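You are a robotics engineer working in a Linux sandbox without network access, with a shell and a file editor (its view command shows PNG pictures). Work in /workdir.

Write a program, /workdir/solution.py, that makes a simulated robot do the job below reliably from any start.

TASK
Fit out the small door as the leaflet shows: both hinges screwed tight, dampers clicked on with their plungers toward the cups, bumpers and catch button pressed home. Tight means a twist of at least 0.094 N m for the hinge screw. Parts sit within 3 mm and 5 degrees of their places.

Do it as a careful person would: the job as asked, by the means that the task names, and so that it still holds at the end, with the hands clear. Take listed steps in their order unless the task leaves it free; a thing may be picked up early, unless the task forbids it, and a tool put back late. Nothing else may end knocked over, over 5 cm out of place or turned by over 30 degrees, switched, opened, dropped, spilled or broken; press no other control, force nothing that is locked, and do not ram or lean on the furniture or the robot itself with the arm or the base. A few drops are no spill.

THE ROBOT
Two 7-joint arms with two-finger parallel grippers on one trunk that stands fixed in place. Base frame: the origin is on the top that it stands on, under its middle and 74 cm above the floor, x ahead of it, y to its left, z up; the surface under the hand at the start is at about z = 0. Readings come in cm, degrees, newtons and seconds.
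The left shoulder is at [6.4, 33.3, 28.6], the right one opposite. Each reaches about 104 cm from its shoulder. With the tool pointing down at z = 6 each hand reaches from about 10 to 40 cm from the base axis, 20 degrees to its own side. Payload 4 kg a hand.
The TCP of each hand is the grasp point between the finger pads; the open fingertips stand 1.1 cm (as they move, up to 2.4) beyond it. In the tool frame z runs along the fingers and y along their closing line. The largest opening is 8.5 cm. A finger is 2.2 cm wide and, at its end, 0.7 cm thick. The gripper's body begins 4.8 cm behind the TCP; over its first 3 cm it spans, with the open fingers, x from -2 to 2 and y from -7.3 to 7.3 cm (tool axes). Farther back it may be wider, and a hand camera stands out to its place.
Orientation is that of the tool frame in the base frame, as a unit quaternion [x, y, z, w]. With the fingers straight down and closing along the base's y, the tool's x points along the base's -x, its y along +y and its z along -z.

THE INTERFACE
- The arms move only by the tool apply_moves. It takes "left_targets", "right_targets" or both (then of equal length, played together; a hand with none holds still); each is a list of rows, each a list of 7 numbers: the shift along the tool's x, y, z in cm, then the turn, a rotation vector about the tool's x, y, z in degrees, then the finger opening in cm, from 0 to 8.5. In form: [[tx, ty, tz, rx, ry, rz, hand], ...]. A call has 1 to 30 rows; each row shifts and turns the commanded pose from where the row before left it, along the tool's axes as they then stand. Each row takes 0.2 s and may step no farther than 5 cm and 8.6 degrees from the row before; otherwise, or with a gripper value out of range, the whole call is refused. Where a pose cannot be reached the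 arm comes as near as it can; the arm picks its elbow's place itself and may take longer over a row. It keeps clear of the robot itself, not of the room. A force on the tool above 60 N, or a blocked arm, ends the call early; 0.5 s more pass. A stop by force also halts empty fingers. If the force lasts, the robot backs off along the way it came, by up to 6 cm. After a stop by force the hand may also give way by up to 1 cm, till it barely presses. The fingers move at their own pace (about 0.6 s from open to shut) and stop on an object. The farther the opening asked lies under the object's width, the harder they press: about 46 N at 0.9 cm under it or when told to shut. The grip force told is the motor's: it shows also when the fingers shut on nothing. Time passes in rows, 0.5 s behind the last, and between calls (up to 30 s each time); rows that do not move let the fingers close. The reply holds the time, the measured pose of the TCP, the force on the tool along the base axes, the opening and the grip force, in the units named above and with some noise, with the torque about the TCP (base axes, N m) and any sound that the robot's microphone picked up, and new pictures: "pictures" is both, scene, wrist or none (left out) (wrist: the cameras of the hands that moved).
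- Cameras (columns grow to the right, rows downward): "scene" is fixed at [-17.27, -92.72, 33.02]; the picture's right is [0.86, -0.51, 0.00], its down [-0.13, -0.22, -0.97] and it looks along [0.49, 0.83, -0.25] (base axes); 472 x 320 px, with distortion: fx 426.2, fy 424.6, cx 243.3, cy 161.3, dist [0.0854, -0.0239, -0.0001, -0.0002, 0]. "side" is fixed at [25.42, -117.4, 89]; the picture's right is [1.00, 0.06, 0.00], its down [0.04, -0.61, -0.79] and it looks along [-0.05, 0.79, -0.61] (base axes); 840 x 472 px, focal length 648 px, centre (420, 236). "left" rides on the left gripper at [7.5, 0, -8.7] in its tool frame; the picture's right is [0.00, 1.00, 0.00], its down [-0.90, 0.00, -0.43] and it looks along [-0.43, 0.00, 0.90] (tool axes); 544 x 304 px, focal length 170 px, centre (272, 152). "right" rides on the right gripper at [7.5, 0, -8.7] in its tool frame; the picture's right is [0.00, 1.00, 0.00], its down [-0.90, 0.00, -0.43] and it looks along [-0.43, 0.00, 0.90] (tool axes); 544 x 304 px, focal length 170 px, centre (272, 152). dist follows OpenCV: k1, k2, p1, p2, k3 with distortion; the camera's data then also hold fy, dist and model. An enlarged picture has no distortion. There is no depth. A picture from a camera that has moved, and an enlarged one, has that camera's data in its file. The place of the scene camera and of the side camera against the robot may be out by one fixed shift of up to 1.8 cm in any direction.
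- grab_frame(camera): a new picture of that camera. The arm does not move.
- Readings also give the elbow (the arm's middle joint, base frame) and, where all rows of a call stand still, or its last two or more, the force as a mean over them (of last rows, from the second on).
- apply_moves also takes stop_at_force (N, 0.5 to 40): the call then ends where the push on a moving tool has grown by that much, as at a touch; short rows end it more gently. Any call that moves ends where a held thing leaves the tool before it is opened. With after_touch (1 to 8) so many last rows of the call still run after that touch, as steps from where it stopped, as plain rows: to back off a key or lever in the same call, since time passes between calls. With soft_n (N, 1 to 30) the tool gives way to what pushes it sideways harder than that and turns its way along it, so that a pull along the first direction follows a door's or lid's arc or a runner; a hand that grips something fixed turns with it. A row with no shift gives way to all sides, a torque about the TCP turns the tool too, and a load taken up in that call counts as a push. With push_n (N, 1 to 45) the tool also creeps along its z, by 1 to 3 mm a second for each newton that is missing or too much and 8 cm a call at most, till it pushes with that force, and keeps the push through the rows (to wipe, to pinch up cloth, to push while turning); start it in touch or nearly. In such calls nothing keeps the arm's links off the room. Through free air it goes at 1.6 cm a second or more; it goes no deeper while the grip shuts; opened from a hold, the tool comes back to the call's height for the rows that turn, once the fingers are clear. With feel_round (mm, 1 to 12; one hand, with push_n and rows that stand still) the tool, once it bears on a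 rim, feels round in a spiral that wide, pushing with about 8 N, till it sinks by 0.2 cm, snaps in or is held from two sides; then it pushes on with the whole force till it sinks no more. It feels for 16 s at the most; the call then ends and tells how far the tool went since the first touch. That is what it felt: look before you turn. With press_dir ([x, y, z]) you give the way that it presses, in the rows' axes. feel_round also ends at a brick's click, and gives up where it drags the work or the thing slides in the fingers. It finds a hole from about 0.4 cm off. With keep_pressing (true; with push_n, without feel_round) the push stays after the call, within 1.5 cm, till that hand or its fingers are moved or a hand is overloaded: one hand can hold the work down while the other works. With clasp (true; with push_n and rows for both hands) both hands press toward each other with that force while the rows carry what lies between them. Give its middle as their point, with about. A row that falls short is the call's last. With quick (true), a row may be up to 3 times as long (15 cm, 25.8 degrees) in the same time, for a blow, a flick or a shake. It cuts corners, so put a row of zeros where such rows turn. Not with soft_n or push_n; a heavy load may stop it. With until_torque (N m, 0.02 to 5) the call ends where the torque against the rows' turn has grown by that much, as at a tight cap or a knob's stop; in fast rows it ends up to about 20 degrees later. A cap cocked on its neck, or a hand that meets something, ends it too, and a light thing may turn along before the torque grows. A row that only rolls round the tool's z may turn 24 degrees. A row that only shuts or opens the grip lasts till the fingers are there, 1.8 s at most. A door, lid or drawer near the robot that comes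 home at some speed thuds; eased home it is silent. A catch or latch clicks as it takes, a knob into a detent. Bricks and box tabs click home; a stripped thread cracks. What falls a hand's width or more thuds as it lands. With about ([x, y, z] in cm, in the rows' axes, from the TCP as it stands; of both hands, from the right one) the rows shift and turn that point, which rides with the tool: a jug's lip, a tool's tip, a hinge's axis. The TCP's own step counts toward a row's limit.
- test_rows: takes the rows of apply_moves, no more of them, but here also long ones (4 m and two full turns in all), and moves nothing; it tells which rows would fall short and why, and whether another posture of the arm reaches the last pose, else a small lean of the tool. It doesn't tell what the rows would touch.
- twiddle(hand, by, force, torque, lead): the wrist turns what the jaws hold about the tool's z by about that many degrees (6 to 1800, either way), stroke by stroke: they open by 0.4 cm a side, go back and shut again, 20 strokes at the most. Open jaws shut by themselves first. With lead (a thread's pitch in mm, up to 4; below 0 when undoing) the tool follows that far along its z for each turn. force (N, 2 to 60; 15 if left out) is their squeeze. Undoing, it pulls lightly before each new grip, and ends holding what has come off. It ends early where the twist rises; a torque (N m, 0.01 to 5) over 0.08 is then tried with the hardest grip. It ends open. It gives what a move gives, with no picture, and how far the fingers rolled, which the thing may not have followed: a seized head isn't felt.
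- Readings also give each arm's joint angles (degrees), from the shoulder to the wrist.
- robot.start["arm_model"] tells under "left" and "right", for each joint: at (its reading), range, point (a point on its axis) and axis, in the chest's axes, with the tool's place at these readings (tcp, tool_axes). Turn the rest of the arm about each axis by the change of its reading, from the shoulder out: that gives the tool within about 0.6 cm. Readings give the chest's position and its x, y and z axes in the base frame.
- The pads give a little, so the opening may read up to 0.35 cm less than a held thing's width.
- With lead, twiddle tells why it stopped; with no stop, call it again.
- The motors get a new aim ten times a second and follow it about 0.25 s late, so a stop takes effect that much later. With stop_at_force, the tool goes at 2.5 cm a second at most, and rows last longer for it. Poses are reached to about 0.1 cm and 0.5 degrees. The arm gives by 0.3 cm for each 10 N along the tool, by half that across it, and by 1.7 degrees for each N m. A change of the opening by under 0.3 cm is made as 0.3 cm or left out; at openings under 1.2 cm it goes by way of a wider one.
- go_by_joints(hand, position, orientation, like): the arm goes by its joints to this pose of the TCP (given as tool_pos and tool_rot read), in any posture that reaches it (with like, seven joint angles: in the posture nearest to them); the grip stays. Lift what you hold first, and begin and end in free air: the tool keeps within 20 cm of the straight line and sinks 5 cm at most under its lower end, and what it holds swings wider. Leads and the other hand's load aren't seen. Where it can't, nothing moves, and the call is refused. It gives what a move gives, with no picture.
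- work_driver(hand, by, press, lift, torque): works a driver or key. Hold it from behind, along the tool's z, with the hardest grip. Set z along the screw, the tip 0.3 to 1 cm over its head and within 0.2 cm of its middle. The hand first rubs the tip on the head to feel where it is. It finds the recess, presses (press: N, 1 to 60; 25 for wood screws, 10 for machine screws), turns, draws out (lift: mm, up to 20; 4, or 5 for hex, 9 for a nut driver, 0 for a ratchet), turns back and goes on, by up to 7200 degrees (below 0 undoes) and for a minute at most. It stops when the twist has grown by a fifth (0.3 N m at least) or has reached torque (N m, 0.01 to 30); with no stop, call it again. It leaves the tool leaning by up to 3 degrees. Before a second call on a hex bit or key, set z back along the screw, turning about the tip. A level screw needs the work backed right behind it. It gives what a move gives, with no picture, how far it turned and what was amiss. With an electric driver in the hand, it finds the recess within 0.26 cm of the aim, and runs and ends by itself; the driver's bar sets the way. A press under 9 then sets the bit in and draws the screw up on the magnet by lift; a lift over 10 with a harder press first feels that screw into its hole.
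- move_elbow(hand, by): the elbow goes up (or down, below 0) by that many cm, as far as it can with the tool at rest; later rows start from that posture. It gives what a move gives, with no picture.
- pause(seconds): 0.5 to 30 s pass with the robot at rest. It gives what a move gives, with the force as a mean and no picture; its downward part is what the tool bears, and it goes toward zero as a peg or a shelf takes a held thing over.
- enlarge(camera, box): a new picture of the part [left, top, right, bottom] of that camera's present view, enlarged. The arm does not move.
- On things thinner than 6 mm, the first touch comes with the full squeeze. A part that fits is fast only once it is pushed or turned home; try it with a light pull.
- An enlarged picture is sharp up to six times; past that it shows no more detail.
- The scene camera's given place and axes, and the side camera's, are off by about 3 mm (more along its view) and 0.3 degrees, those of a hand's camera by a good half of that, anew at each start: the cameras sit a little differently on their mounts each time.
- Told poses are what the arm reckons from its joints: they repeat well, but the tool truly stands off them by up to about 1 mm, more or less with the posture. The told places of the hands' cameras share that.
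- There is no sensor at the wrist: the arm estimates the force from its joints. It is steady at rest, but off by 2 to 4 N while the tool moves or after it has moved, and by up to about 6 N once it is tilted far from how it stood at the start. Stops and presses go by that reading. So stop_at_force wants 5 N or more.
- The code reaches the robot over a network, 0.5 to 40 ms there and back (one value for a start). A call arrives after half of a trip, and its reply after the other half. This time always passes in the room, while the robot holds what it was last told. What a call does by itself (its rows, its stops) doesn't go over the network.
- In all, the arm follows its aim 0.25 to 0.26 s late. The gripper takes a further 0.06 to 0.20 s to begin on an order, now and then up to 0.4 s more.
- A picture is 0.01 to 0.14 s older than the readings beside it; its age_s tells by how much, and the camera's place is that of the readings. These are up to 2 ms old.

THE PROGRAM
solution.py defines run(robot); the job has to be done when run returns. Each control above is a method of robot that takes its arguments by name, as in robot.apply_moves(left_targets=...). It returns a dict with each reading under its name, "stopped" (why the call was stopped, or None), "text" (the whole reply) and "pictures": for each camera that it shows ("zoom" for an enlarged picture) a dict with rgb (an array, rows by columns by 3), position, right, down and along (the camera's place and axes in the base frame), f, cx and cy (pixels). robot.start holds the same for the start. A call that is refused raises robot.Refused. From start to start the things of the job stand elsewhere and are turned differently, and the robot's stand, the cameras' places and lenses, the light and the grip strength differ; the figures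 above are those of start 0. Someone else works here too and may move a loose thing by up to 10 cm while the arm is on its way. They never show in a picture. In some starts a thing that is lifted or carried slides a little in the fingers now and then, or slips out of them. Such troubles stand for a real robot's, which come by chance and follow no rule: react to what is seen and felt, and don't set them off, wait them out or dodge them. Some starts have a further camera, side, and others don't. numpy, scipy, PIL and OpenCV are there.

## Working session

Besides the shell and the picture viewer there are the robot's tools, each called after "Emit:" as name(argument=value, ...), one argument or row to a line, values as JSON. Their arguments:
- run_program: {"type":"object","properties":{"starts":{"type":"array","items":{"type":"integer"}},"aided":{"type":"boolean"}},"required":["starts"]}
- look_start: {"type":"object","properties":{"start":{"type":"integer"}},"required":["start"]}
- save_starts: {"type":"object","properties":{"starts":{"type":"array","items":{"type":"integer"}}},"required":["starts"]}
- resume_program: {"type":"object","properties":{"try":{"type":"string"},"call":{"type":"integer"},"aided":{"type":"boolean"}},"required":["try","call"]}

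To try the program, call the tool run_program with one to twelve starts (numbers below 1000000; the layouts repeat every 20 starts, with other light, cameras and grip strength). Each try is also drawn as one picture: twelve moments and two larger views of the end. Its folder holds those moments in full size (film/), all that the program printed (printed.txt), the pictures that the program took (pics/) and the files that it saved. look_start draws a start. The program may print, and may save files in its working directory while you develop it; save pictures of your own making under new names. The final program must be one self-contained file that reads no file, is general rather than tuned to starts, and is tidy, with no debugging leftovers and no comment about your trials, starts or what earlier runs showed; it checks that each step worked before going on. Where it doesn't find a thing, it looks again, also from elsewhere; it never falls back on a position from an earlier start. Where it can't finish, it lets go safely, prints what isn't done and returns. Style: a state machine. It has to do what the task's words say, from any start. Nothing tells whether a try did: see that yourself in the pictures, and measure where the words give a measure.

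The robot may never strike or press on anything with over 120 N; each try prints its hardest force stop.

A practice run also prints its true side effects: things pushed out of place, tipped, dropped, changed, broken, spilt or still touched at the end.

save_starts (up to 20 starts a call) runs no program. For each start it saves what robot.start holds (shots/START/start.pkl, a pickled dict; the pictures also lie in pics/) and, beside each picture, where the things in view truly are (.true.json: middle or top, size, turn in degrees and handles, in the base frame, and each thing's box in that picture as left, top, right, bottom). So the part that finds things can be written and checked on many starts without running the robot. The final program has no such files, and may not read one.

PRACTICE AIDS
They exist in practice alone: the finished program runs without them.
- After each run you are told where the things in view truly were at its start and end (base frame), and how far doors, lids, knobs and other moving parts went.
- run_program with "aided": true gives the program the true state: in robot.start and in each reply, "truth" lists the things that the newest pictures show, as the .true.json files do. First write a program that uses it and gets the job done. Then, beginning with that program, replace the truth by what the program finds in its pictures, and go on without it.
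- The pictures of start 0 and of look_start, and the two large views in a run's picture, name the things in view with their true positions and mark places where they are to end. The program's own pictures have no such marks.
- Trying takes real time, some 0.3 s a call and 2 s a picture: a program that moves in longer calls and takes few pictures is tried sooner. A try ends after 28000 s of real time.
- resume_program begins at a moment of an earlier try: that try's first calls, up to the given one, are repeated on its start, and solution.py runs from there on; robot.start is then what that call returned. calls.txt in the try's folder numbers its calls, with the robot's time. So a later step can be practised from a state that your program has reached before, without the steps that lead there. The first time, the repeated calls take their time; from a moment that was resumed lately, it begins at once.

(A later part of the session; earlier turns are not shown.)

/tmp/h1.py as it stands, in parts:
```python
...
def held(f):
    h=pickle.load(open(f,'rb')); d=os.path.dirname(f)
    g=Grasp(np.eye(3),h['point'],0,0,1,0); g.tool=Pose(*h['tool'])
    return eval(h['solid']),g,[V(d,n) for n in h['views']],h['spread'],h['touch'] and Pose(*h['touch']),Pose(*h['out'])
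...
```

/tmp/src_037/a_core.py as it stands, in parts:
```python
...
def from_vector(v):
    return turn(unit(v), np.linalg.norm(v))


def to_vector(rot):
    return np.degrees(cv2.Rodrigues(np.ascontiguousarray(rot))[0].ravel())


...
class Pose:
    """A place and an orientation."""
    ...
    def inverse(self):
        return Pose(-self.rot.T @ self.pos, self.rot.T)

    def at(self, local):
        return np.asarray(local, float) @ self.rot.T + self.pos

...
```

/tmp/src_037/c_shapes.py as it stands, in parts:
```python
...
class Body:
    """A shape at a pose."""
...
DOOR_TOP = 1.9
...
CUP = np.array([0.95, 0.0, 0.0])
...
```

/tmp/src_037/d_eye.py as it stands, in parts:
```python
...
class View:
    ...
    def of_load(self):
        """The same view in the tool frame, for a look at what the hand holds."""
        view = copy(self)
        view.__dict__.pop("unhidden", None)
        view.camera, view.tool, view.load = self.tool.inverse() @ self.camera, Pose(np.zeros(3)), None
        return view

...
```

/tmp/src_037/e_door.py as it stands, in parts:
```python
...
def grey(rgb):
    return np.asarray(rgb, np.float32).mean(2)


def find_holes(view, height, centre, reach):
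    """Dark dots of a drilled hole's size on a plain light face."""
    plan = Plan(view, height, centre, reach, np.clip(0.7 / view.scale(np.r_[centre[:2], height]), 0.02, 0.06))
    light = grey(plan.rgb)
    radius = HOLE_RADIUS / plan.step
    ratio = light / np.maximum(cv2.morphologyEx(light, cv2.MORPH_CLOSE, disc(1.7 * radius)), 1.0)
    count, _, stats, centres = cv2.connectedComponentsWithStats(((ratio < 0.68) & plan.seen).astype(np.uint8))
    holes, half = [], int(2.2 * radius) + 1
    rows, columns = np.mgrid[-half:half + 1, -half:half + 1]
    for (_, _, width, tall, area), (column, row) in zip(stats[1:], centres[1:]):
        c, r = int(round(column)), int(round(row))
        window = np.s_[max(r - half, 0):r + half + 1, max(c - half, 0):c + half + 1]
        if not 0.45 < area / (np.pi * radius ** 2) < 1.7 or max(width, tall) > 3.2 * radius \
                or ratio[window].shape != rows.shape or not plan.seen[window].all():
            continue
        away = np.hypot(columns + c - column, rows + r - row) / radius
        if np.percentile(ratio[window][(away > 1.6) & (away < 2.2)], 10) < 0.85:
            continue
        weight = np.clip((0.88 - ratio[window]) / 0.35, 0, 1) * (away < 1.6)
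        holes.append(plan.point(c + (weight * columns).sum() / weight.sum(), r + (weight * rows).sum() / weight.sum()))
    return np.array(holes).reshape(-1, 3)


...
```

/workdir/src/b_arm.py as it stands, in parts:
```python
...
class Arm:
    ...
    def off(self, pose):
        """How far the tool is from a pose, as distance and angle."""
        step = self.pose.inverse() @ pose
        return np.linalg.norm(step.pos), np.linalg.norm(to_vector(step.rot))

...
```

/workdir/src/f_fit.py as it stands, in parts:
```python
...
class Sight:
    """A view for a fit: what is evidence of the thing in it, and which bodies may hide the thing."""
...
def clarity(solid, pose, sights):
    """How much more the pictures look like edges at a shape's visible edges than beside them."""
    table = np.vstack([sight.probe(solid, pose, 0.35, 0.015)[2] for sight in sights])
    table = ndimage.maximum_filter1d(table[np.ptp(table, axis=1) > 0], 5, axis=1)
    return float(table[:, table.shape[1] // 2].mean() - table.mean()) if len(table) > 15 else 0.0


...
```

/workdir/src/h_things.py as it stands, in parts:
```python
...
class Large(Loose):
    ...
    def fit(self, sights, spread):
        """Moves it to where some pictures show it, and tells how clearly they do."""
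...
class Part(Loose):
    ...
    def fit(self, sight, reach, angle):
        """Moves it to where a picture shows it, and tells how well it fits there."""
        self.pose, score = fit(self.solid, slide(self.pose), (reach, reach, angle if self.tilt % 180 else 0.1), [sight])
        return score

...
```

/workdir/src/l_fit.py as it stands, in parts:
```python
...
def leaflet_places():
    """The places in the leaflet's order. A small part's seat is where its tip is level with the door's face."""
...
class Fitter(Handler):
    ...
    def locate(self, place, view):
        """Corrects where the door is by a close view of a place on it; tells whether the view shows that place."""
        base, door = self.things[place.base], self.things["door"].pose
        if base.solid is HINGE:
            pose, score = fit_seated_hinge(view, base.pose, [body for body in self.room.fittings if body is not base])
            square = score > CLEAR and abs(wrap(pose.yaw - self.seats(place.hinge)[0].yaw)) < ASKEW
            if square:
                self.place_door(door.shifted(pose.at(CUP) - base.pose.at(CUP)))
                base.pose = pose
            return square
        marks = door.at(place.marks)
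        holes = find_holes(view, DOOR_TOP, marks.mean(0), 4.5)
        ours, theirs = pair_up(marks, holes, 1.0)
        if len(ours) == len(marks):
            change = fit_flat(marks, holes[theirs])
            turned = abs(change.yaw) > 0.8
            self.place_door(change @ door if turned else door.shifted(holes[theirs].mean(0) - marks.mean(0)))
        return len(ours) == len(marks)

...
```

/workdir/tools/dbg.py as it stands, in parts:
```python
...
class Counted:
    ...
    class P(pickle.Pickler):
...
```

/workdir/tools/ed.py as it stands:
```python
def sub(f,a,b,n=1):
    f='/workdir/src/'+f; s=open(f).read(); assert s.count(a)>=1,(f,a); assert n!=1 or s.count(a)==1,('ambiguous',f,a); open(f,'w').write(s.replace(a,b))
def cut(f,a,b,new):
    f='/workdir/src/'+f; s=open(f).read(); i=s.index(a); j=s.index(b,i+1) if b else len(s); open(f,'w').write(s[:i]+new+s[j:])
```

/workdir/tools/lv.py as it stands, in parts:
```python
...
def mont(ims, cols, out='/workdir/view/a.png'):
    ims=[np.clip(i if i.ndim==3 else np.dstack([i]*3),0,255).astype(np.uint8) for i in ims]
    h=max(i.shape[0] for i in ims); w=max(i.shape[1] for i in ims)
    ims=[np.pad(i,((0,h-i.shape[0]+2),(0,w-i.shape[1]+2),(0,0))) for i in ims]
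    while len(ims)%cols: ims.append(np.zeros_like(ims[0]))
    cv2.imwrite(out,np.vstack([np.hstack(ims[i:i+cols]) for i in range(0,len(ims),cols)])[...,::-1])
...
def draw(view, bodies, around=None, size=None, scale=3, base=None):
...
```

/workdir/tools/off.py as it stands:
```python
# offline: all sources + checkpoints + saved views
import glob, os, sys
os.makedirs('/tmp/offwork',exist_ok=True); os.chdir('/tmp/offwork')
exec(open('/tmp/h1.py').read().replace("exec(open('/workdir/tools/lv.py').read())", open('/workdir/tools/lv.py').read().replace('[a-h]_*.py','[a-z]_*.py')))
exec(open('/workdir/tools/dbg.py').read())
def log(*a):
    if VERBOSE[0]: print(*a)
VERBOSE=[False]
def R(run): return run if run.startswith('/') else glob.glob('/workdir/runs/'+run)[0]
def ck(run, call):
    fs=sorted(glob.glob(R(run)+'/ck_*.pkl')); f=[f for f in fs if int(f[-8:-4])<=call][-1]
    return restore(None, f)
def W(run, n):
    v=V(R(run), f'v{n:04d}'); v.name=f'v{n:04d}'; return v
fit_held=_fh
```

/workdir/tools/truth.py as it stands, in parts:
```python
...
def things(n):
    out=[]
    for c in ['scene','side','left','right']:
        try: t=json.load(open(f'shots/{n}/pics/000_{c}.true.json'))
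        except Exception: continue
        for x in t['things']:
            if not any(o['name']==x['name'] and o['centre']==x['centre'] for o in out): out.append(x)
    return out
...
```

View /workdir/view/a.png

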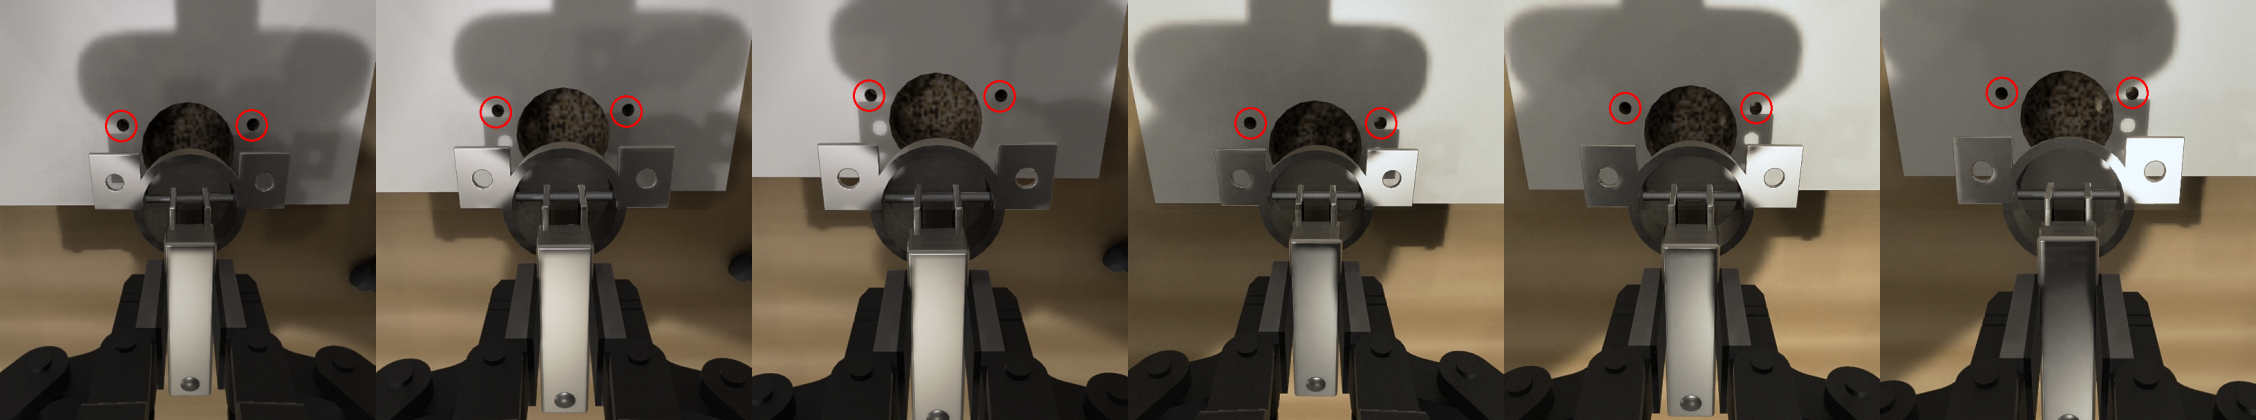

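```bash
cd /workdir; python3 - <<'E'
exec(open('/workdir/tools/ed.py').read())
sub('e_door.py','''def find_holes(view, height, centre, reach):
    """Dark dots of a drilled hole's size on a plain light face."""''','''def find_holes(view, height, centre, reach, cap=255.0):
    """Dark dots of a drilled hole's size on a plain light face. A cap on the brightness evens out shadows."""''')
sub('e_door.py','light = grey(plan.rgb)','light = np.minimum(grey(plan.rgb), cap)')
sub('l_fit.py','holes = find_holes(view, DOOR_TOP, marks.mean(0), 4.5)','holes = np.vstack([find_holes(view, DOOR_TOP, marks.mean(0), 4.5, cap) for cap in (255.0, 130.0, 85.0, 55.0)])')
E
cat > /tmp/c6.py <<'E'
exec(open('/workdir/tools/off.py').read())
ims=[]; P=leaflet_places()
for run,c,k,ns in (('038_start105',472,1,(482,487,497)),('038_start107',240,0,(246,261))):
    job=ck(run,c); door=job.things['door'].pose; marks=door.at(P[k].marks)
    for n in ns:
        v=W(run,n); print(n,[find_holes(v,DOOR_TOP,marks.mean(0),4.5,cap)[:,:2].ravel() for cap in (255,130,85,55)])
for n in (220,410):
    solid,g,vs,spread,touch,out=held(f"{R('038_start105')}/held{n:04d}.pkl")
    for v in vs:
        v=v.of_load(); ims.append(draw(v,[Body(solid,out.inverse())],out.inverse().at((3,0,0)),6,480))
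    hold=g.tool.inverse(); pivot=hold.at(g.point)
    def place(x):
        rot = from_vector(x[3:]); return Pose(pivot + x[:3] + rot @ (hold.pos - pivot), rot @ hold.rot)
    sights=[Sight(v.of_load()) for v in vs]
    for by in (0,-4,4,-8,8):
        pose,sc=fit(solid, lambda x: place(x+(0,0,0,0,by,0)), (0.5,0.1,0.3,1,4,1), sights, 0.01)
        print(n,by,round(sc,3),round(clarity(solid,pose,sights),3),pose.at(CUP),to_vector(pose.rot@hold.rot.T))
mont(ims,4)
E
python3 /tmp/c6.py
```

```text
482 [array([27.91, -7.68]), array([27.91, -7.68]), array([27.91, -7.68]), array([ 27.87, -12.46,  27.91,  -7.68])]
487 [array([ 27.9 , -12.47]), array([ 27.9 , -12.47,  27.93,  -7.69]), array([ 27.9 , -12.47,  27.93,  -7.69]), array([ 27.9 , -12.47,  27.93,  -7.68])]
497 [array([ 27.87, -12.46]), array([ 27.87, -12.46,  27.9 ,  -7.67]), array([ 27.86, -12.46,  27.9 ,  -7.67]), array([ 27.87, -12.46,  27.9 ,  -7.67])]
246 [array([29.94, 12.68]), array([29.94, 12.68]), array([29.69,  7.9 , 29.94, 12.68]), array([29.69,  7.89, 29.94, 12.68])]
261 [array([29.92, 12.67]), array([29.92, 12.67]), array([29.65,  7.86, 29.92, 12.67]), array([29.64,  7.85, 29.92, 12.67])]
220 0 0.364 0.305 [ 2.74 -0.03  2.86] [-0.12 -0.73  0.47]
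220 -4 0.359 0.311 [ 2.76 -0.02  2.87] [-0.25 -2.32 -0.18]
220 4 0.362 0.304 [ 2.77 -0.03  2.9 ] [-0.21  2.89  0.19]
220 -8 0.347 0.296 [ 2.75 -0.01  2.94] [-0.41 -2.87 -0.12]
220 8 0.362 0.3 [ 2.77 -0.03  2.92] [-0.27  3.34  0.18]
410 0 0.384 0.33 [ 2.74 -0.03  3.08] [-0.33 -0.54 -0.01]
410 -4 0.421 0.376 [ 2.72 -0.03  3.04] [-0.07 -5.74  0.3 ]
410 4 0.38 0.307 [ 2.75 -0.02  3.1 ] [-0.11  0.39  0.1 ]
410 -8 0.42 0.381 [ 2.71 -0.03  3.05] [-0.09 -6.05  0.29]
410 8 0.373 0.288 [ 2.74 -0.02  3.15] [-0.4   1.97 -0.16]
```

View /workdir/view/a.png

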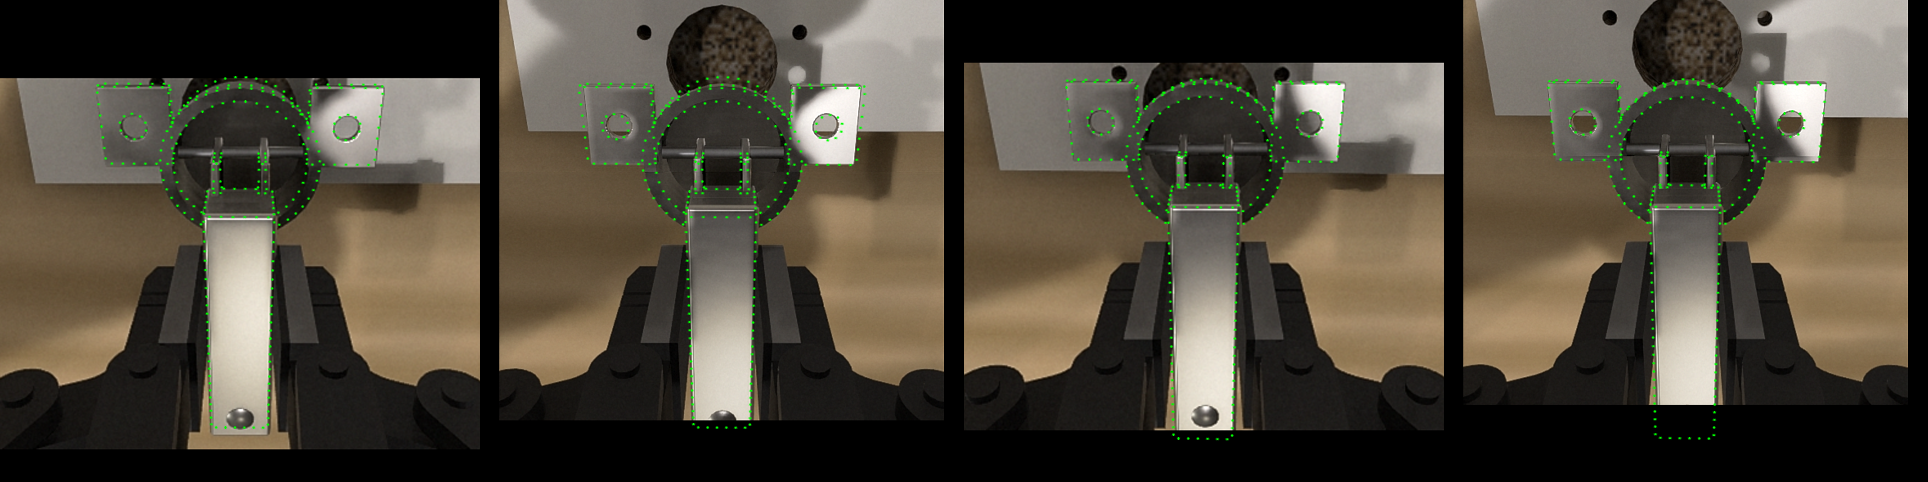

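```bash
cd /workdir; cat > tools/lq <<'E'
#!/bin/sh
# compact log
W=${W:-170} /workdir/tools/lg "$@" | sed 's/ | (.*//; s/^\[\([0-9]*\) [0-9]*s\]/\1/; s/ (v[0-9]* v[0-9]*)//; s/((v[0-9]* v[0-9]*) /(/; s/t0\.0//g' | awk '$2=="feel" {printf "f%s ", $NF; next} /identify_.*None/ {printf "none%s,%s ", $5,$6; next} /STATE FIND|lifted gap|heard|push [0-9]|= sink/ {next} /= tug/ {printf "tug%s ", $NF; next} {print}'
E
chmod +x tools/lq; tools/lq 038_start105 852 1960 | cut -c1-900
```

```text
fNone 860 grip left 0.87 [-0.4 -2.7 -1.8]
865 STATE FIT screw 1
872 = fit_seated_hinge (v0872 [27.95 7.03 2.15]y179.5 ) -> ([27.92 7.07 2.15]y178.8 0.37)
f0.32 885 = held (v0885) shift [-0.06 -0.01 0.31] turn [-3.91 1.73 0.02] score 0.61
893 stopped apply_moves stopped in row 1 (left hand): the held thing left the tool; the commanded pose is now the measured one
893 HELD left [28.19 9.52 6.03] -> [28.2 9.53 5.89] at [28.21 9.49 6.06] [0.17 0.34] stopped in row 1 (left hand): the held thing left the tool; the commanded pose
f0.23 894 TROUBLE the screw slipped out of the fingers
894 STATE SEEK screw 1
none9.47,1.9 none1.46,1.9 none4.,1.9 none10.92,1.9 none4.84,1.9 none10.91,1.9 none1.98,1.9 none11.73,1.9 none-1.39,1.9 none-1.57,1.9 none9.83,1.9 none9.79,1.9 none-1.77,1.9 none-5.37,1.9 none-4.27,1.9 none45.07,-13.92 none32.17,-10.02 none-7.,1.9] none6.49,1.9 none6.48,1.9 none4.1,1.9 none-8.45,1.9 none45.28,-13.93 none46.15,-10.12 none33.49,-15.05 none41.56,-12.77 none39.53,-12.57 none37.87,-14.48 none33.28,2.2 1282 = identify_small ([ 27.77 -39.27 0. ] .) -> catch button52@[ 27.99 -39.33 0.86]y-150.9t52.0
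1340 = identify_small ([ 27.8 -39.28 0. ] .) -> catch button180@[ 27.77 -39.27 0.35]y180.0
none34.47,-68.08 none34.62,-68.09 none4.21,-68.1 none65.38,-68.06 1408 TROUBLE 1 of the parts (screw, bumper, catch button) not found
1408 STATE PICK screw 1
1408 > pick (left screw80@[ 18.17 -25.2 0.48]y12.5t80.0 Mw0.9c0.0) lean [ 0. -0. 0.] yaw -167 spare [0.59]
1415 = refit (screw80@[ 18.17 -25.2 0.48]y12.5t80.0 v1415 .) -> 0.91
fNone 1423 grip left 0.87 [ 0.1 -1. -0.3]
1424 STATE SET_DOWN screw 1
f0.01 1438 STATE SEEK screw 1
1446 = identify_small ([35.78 -1.41 1.9 ] .) -> screw80@[35.04 -1.53 2.38]y11.4t80.0
none0.,1.9 none-2.02,1.9 none-1.56,1.9 none-8.14,1.9 none10.74,1.9 none45.03,-13.87 none5.5,1.9 none-1.54,1.9 none-0.59,1.9 none-6.5,1.9 none-9.13,1.9 none10.73,1.9 none45.23,-13.88 none7.6,1.9] none5.47,1.9 none-9.72,1.9 none-2.07,1.9 none4.43,1.9 none46.97,-10.78 1726 = identify_small ([ 27.81 -39.25 0. ] .) -> catch button52@[ 27.98 -39.31 0.86]y-153.0t52.0
1749 = identify_small ([ 27.76 -39.24 0. ] .) -> catch button180@[ 27.76 -39.26 0.35]y-180.0
none9.47,1.9 none32.78,0. none34.56,-68.1 none34.32,-68.03 1887 TROUBLE 1 of the parts (screw, bumper, catch button) not found
1887 STATE PICK screw 1
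1887 > pick (right screw80@[35.04 -1.53 2.38]y11.4t80.0 Pw0.5c-0.1) lean [ 0. 0. -0.] yaw 11 spare [2.]
1893 = refit (screw80@[35.04 -1.53 2.38]y11.4t80.0 v1893 .) -> 0.80
f-0.00 1904 grip right 0.39 [-0.6 -0.9 0.4]
1905 STATE PASS_OVER screw 1
1916 = fit_offered (screw80@[35.12 -1.64 2.38]y10.7t80.0 [33.1 4.04 10.95]y-66.3t64.9 .) -> ([33.16 4.11 10.98]y-70.7t61.2 0.28)
fNone 1924 grip left 0.87 [-1.3 -1.6 -0.1]
1928 STATE FIT screw 1
1936 = fit_seated_hinge (v1936 [27.92 7.07 2.15]y178.8 ) -> ([27.78 7.11 2.15]y179.8 0.36)
f0.25 1950 = held (v1950) shift [-0.02 -0.01 0.25] turn [-1.61 0.8 -0.02] score 0.68
1953 stopped apply_moves stopped in row 3 (left hand): the force on the tool changed by as much as was asked; the commanded pose now lies on the row's line, as fa
1953 TROUBLE the left hand met something
```

```bash
cd /workdir; grep TROUBLE runs/038_start102/log.txt | cut -c1-70; n=$(grep TROUBLE runs/038_start102/log.txt | head -1 | sed 's/^\[\([0-9]*\) .*/\1/'); W=200 tools/lq 038_start102 $((n-30)) $((n+130)) | cut -c1-400
```

```text
[683 757s] TROUBLE the screw slipped out of the fingers
[685 758s] TROUBLE the left arm was held up on its way
[722 822s] TROUBLE the screw is not where it was
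[741 864s] TROUBLE the screw is not where it was
[761 905s] TROUBLE the screw is not where it was
[776 934s] TROUBLE the screw is not where it was
[793 968s] TROUBLE the screw is not where it was
[811 1006s] TROUBLE the screw is not where it was
[939 1147s] TROUBLE the right hand met something
[964 1165s] TROUBLE the right hand met something
[1075 1283s] TROUBLE the left hand met something
[1101 1306s] TROUBLE the left hand met something
f0.25 f0.22 f0.26 f0.26 682 stopped apply_moves stopped in row 1 (left hand): the held thing left the tool; the commanded pose is now the measured one
682 HELD left [20.1 -5.29 5.99] -> [20.09 -5.31 5.86] at [20.09 -5.38 6.07] [0.22 0.3 ] stopped in row 1 (left hand): the held thing left the tool; the commanded pose is now the measured one [ 
f0.28 683 TROUBLE the screw slipped out of the fingers
683 STATE SEEK screw 3
685 stopped apply_moves stopped in row 2 (left hand): the held thing left the tool; the commanded pose is now the measured one
685 HELD left [20.09 -5.38 6.09] -> [20.09 -5.38 30. ] at [20.11 -5.47 13.16] [16.84 0.26] stopped in row 2 (left hand): the held thing left the tool; the commanded pose is now the measured one
685 TROUBLE the left arm was held up on its way
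685 STATE RETREAT screw 3
none-6.14,0. 714 = identify_small ([20.08 -4.58 1.9 ] .) -> screw80@[19.48 -4.54 2.38]y3.1t80.0
714 STATE PICK screw 3
714 > pick (right screw80@[19.48 -4.54 2.38]y3.1t80.0 Mw1.8c3.0) lean [ 0. 0. -0.] yaw -105 spare [0.31]
722 = refit (screw80@[19.48 -4.54 2.38]y3.1t80.0 v0722 .) -> 0.31
722 TROUBLE the screw is not where it was
722 STATE SEEK screw 3
733 = identify_small ([20.08 -4.57 1.9 ] .) -> screw80@[19.42 -4.49 2.38]y-5.8t80.0
733 STATE PICK screw 3
733 > pick (right screw80@[19.42 -4.49 2.38]y-5.8t80.0 Mw1.8c2.3) lean [-0. -0. 0.] yaw 90 spare [0.27]
741 = refit (screw80@[19.42 -4.49 2.38]y-5.8t80.0 v0741 .) -> 0.37
741 TROUBLE the screw is not where it was
741 STATE SEEK screw 3
753 = identify_small ([20.47 -4.86 1.9 ] .) -> screw80@[19.45 -4.47 2.38]y-8.3t80.0
753 STATE PICK screw 3
753 > pick (left screw80@[19.45 -4.47 2.38]y-8.3t80.0 Mw1.8c2.8) lean [ 0. -0. 0.] yaw 75 spare [0.31]
761 = refit (screw80@[19.45 -4.47 2.38]y-8.3t80.0 v0761 .) -> 0.35
761 TROUBLE the screw is not where it was
761 STATE SEEK screw 3
769 = identify_small ([20.73 -4.69 1.9 ] .) -> screw80@[19.47 -4.56 2.38]y-7.7t80.0
769 STATE PICK screw 3
769 > pick (left screw80@[19.47 -4.56 2.38]y-7.7t80.0 Mw1.8c2.4) lean [-0. 0. 0.] yaw -105 spare [0.29]
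776 = refit (screw80@[19.47 -4.56 2.38]y-7.7t80.0 v0776 .) -> 0.28
776 TROUBLE the screw is not where it was
776 STATE SEEK screw 3
784 = identify_small ([20.11 -4.44 1.9 ] .) -> screw80@[19.43 -4.49 2.38]y-8.6t80.0
784 STATE PICK screw 3
784 > pick (right screw80@[19.43 -4.49 2.38]y-8.6t80.0 Mw0.5c3.6) lean [-13. -2. 0.] yaw 61 spare [0.44]
793 = refit (screw80@[19.43 -4.49 2.38]y-8.6t80.0 v0793 .) -> 0.34
793 TROUBLE the screw is not where it was
793 STATE SEEK screw 3
806 = identify_small ([20.14 -4.82 1.9 ] .) -> screw80@[19.46 -4.48 2.38]y-8.5t80.0
806 STATE PICK screw 3
806 > pick (left screw80@[19.46 -4.48 2.38]y-8.5t80.0 Mw0.5c3.5) lean [-12. 5. 0.] yaw 104 spare [0.41]
811 = refit (screw80@[19.46 -4.48 2.38]y-8.5t80.0 v0811 .) -> 0.40
811 TROUBLE the screw is not where it was
811 STATE SEEK screw 3
```

```bash
cd /workdir; for r in 038_start102 038_start86 038_start103 038_start107 038_start91; do echo $r; grep "fit_offered\|= held\|slipped\|STATE FIT [sbc]" runs/$r/log.txt | awk '/fit_offered/ {printf " PASS(%s", $NF; next} /STATE FIT/ {printf "\n  %s %s%s", $1,$5,$6; next} /held/ {sub(/.*shift/,""); gsub(/ +/," "); printf "%s", $0; next} {printf " SLIP%s", $1}' | tail -n +2; echo; done; W=170 tools/lq 038_start102 590 683
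```

```text
038_start102
  [329 screw1 [-0.04 -0.05 0.17] turn [ 1.14 0.43 -0.01] score 0.43 PASS(0.27)
  [450 screw2 [-0.12 -0.01 0.18] turn [-0.32 0.42 0. ] score 0.62 PASS(0.28)
  [577 screw3 [-0.17 -0.01 0.27] turn [-1.37 1.11 0.01] score 0.32 SLIP[683 PASS(0.27)
  [897 screw3 [-0.08 -0.06 0.19] turn [ 1.54 -9.12 -0.05] score 0.29 [-0.01 0. 0.01] turn [-0.21 -3.22 -0.02] score 0.52
  [939 screw3 [ 0.01 -0. -0.02] turn [-0.32 -0.29 0. ] score 0.30 PASS(0.27)
  [1033 screw3 [-0.13 -0.02 0.18] turn [ 1.28 -9.1 0. ] score 0.38 [-0.01 0. 0.02] turn [ 0.01 -0.14 0.02] score 0.62
  [1075 screw3 [ 0. 0. -0.01] turn [0.16 0.24 0.01] score 0.60
038_start86
  [380 screw1 [-0.06 -0.02 0.04] turn [0.72 0.14 0.04] score 0.37 PASS(0.29)
  [527 screw2 [-0.12 -0.03 0.19] turn [ 1.27 0.39 -0.02] score 0.36 SLIP[550 PASS(0.27)
  [618 screw2 SLIP[620 PASS(0.28)
  [671 screw2 [-0.13 0.02 0.15] turn [0.25 3.22 0.01] score 0.40 PASS(0.34)
  [857 screw3 [-0.1 -0.02 0.2 ] turn [-0.75 -0.13 0.02] score 0.37 PASS(0.27)
  [977 screw4 [-0.12 0.03 0.21] turn [-2.35 0. 0.02] score 0.35 [-0.06 0.04 0.12] turn [ 0.1 -0.59 -0.14] score 0.85 [-0.2 0.03 0.12] turn [-0.4 1.16 -0.29] score 0.57
  [1404 bumper1 [-0.04 0.01 -0.04] turn [ 1.79 -0.05 0. ] score 0.45 PASS(0.36)
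  [1553 bumper2 [-0.02 -0.02 0.11] turn [-0.27 -1.97 0.02] score 0.41
038_start103
  [408 screw1 SLIP[410
  [436 screw1 [-0.03 -0. -0. ] turn [ 0.87 1.16 -0.05] score 0.34 PASS(0.29)
  [578 screw2 [-0.16 -0.04 0.12] turn [-0.76 0.37 -0.03] score 0.30 PASS(0.29)
  [713 screw3 [-0.05 -0.04 0.16] turn [-0.19 0.74 0.01] score 0.45 PASS(0.31)
  [940 screw4 [-0.11 -0.05 0.12] turn [ 2.82 9.65 -0. ] score 0.26 [-0.09 0. 0.02] turn [-0.38 -9.13 -0.03] score 0.33 [ 0. 0. -0.01] turn [-0.24 -0.06 -0.04] score 0.37 [-0.03 -0.02 -0.01] turn [0.11 0.78 0.42] score 0.54 [-0. -0.02 0.22] turn [ 0.26 -1.3 0.2 ] score 0.51 [ 0.37 -0.04 -0.13] turn [-0.2 0.4 0.3] score 0.42
  [1518 bumper1 SLIP[1520 PASS(0.29)
  [1592 bumper1 [-0.11 -0.03 0.07] turn [-0.95 -0.63 0. ] score 0.64 PASS(0.28)
  [1747 bumper2 [-0.08 -0.03 -0.04] turn [-1.05 -0.42 0. ] score 0.68
  [1838 catchbutton [ 0.03 -0.04 -0.01] turn [-2.43 -0.87 -0.03] score 0.58
038_start107
  [508 screw1 [-0.1 0.01 0.16] turn [-0.02 0.74 0.04] score 0.47 PASS(0.33)
  [638 screw2 [-0.15 0.02 0.27] turn [-0.76 -0.43 -0.01] score 0.76 PASS(0.30)
  [826 screw3 [-0.1 0.02 0.17] turn [ 0.42 -0.32 0. ] score 0.46 PASS(0.31)
  [971 screw4 [-0.17 0.01 0.03] turn [ 1.69 -0.04 0. ] score 0.68
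038_start91
  [306 screw1 [-0.03 0.01 -0.05] turn [ 0.73 0.34 -0.02] score 0.55 PASS(0.28)
  [449 screw2 [0.02 0.01 0.13] turn [0.14 0.71 0.01] score 0.60 PASS(0.30)
  [572 screw3 [-0.07 -0.02 0.17] turn [ 0.55 1.23 -0.02] score 0.49
f0.27 598 = held (v0598) shift [-0.17 -0.01 0.27] turn [-1.37 1.11 0.01] score 0.32
fNone fNone tugFalse f0.22 f0.24 f0.24 f0.23 f0.23 f0.25 f0.22 f0.26 f0.26 682 stopped apply_moves stopped in row 1 (left hand): the held thing left the tool; the commanded pose is now the measured one
682 HELD left [20.1 -5.29 5.99] -> [20.09 -5.31 5.86] at [20.09 -5.38 6.07] [0.22 0.3 ] stopped in row 1 (left hand): the held thing left the tool; the commanded p
f0.28 683 TROUBLE the screw slipped out of the fingers
683 STATE SEEK screw 3
```

```bash
cd /workdir; wc -l src/*.py; ls runs | tail -12; cat tools/mk; cat tools/e18.py
```

```text
   149 src/a_core.py
   240 src/b_arm.py
   184 src/c_shapes.py
   169 src/d_eye.py
    96 src/e_door.py
   153 src/f_fit.py
   137 src/g_find.py
   147 src/h_pegs.py
   218 src/h_things.py
   286 src/i_room.py
   110 src/j_survey.py
    82 src/j_track.py
   186 src/k_handle.py
   227 src/l_fit.py
    75 src/l_screw.py
   173 src/m_job.py
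  2632 total
035_start60
036_start60
037_start80
037_start86
037_start91
037_start94
038_start102
038_start103
038_start105
038_start107
038_start86
038_start91
#!/bin/sh
cd /workdir; cat src/[a-z]_*.py tools/dbg.py "$@" > solution.py; python3 -m pyflakes solution.py 2>/dev/null | grep -v "imported but\|redefinition" | head; python3 -c "import ast;ast.parse(open('/workdir/solution.py').read())"
def run(robot):
    STOP[0] = lambda job, state: TROUBLES[0] >= 12
    Job(Counted(robot)).run()
```

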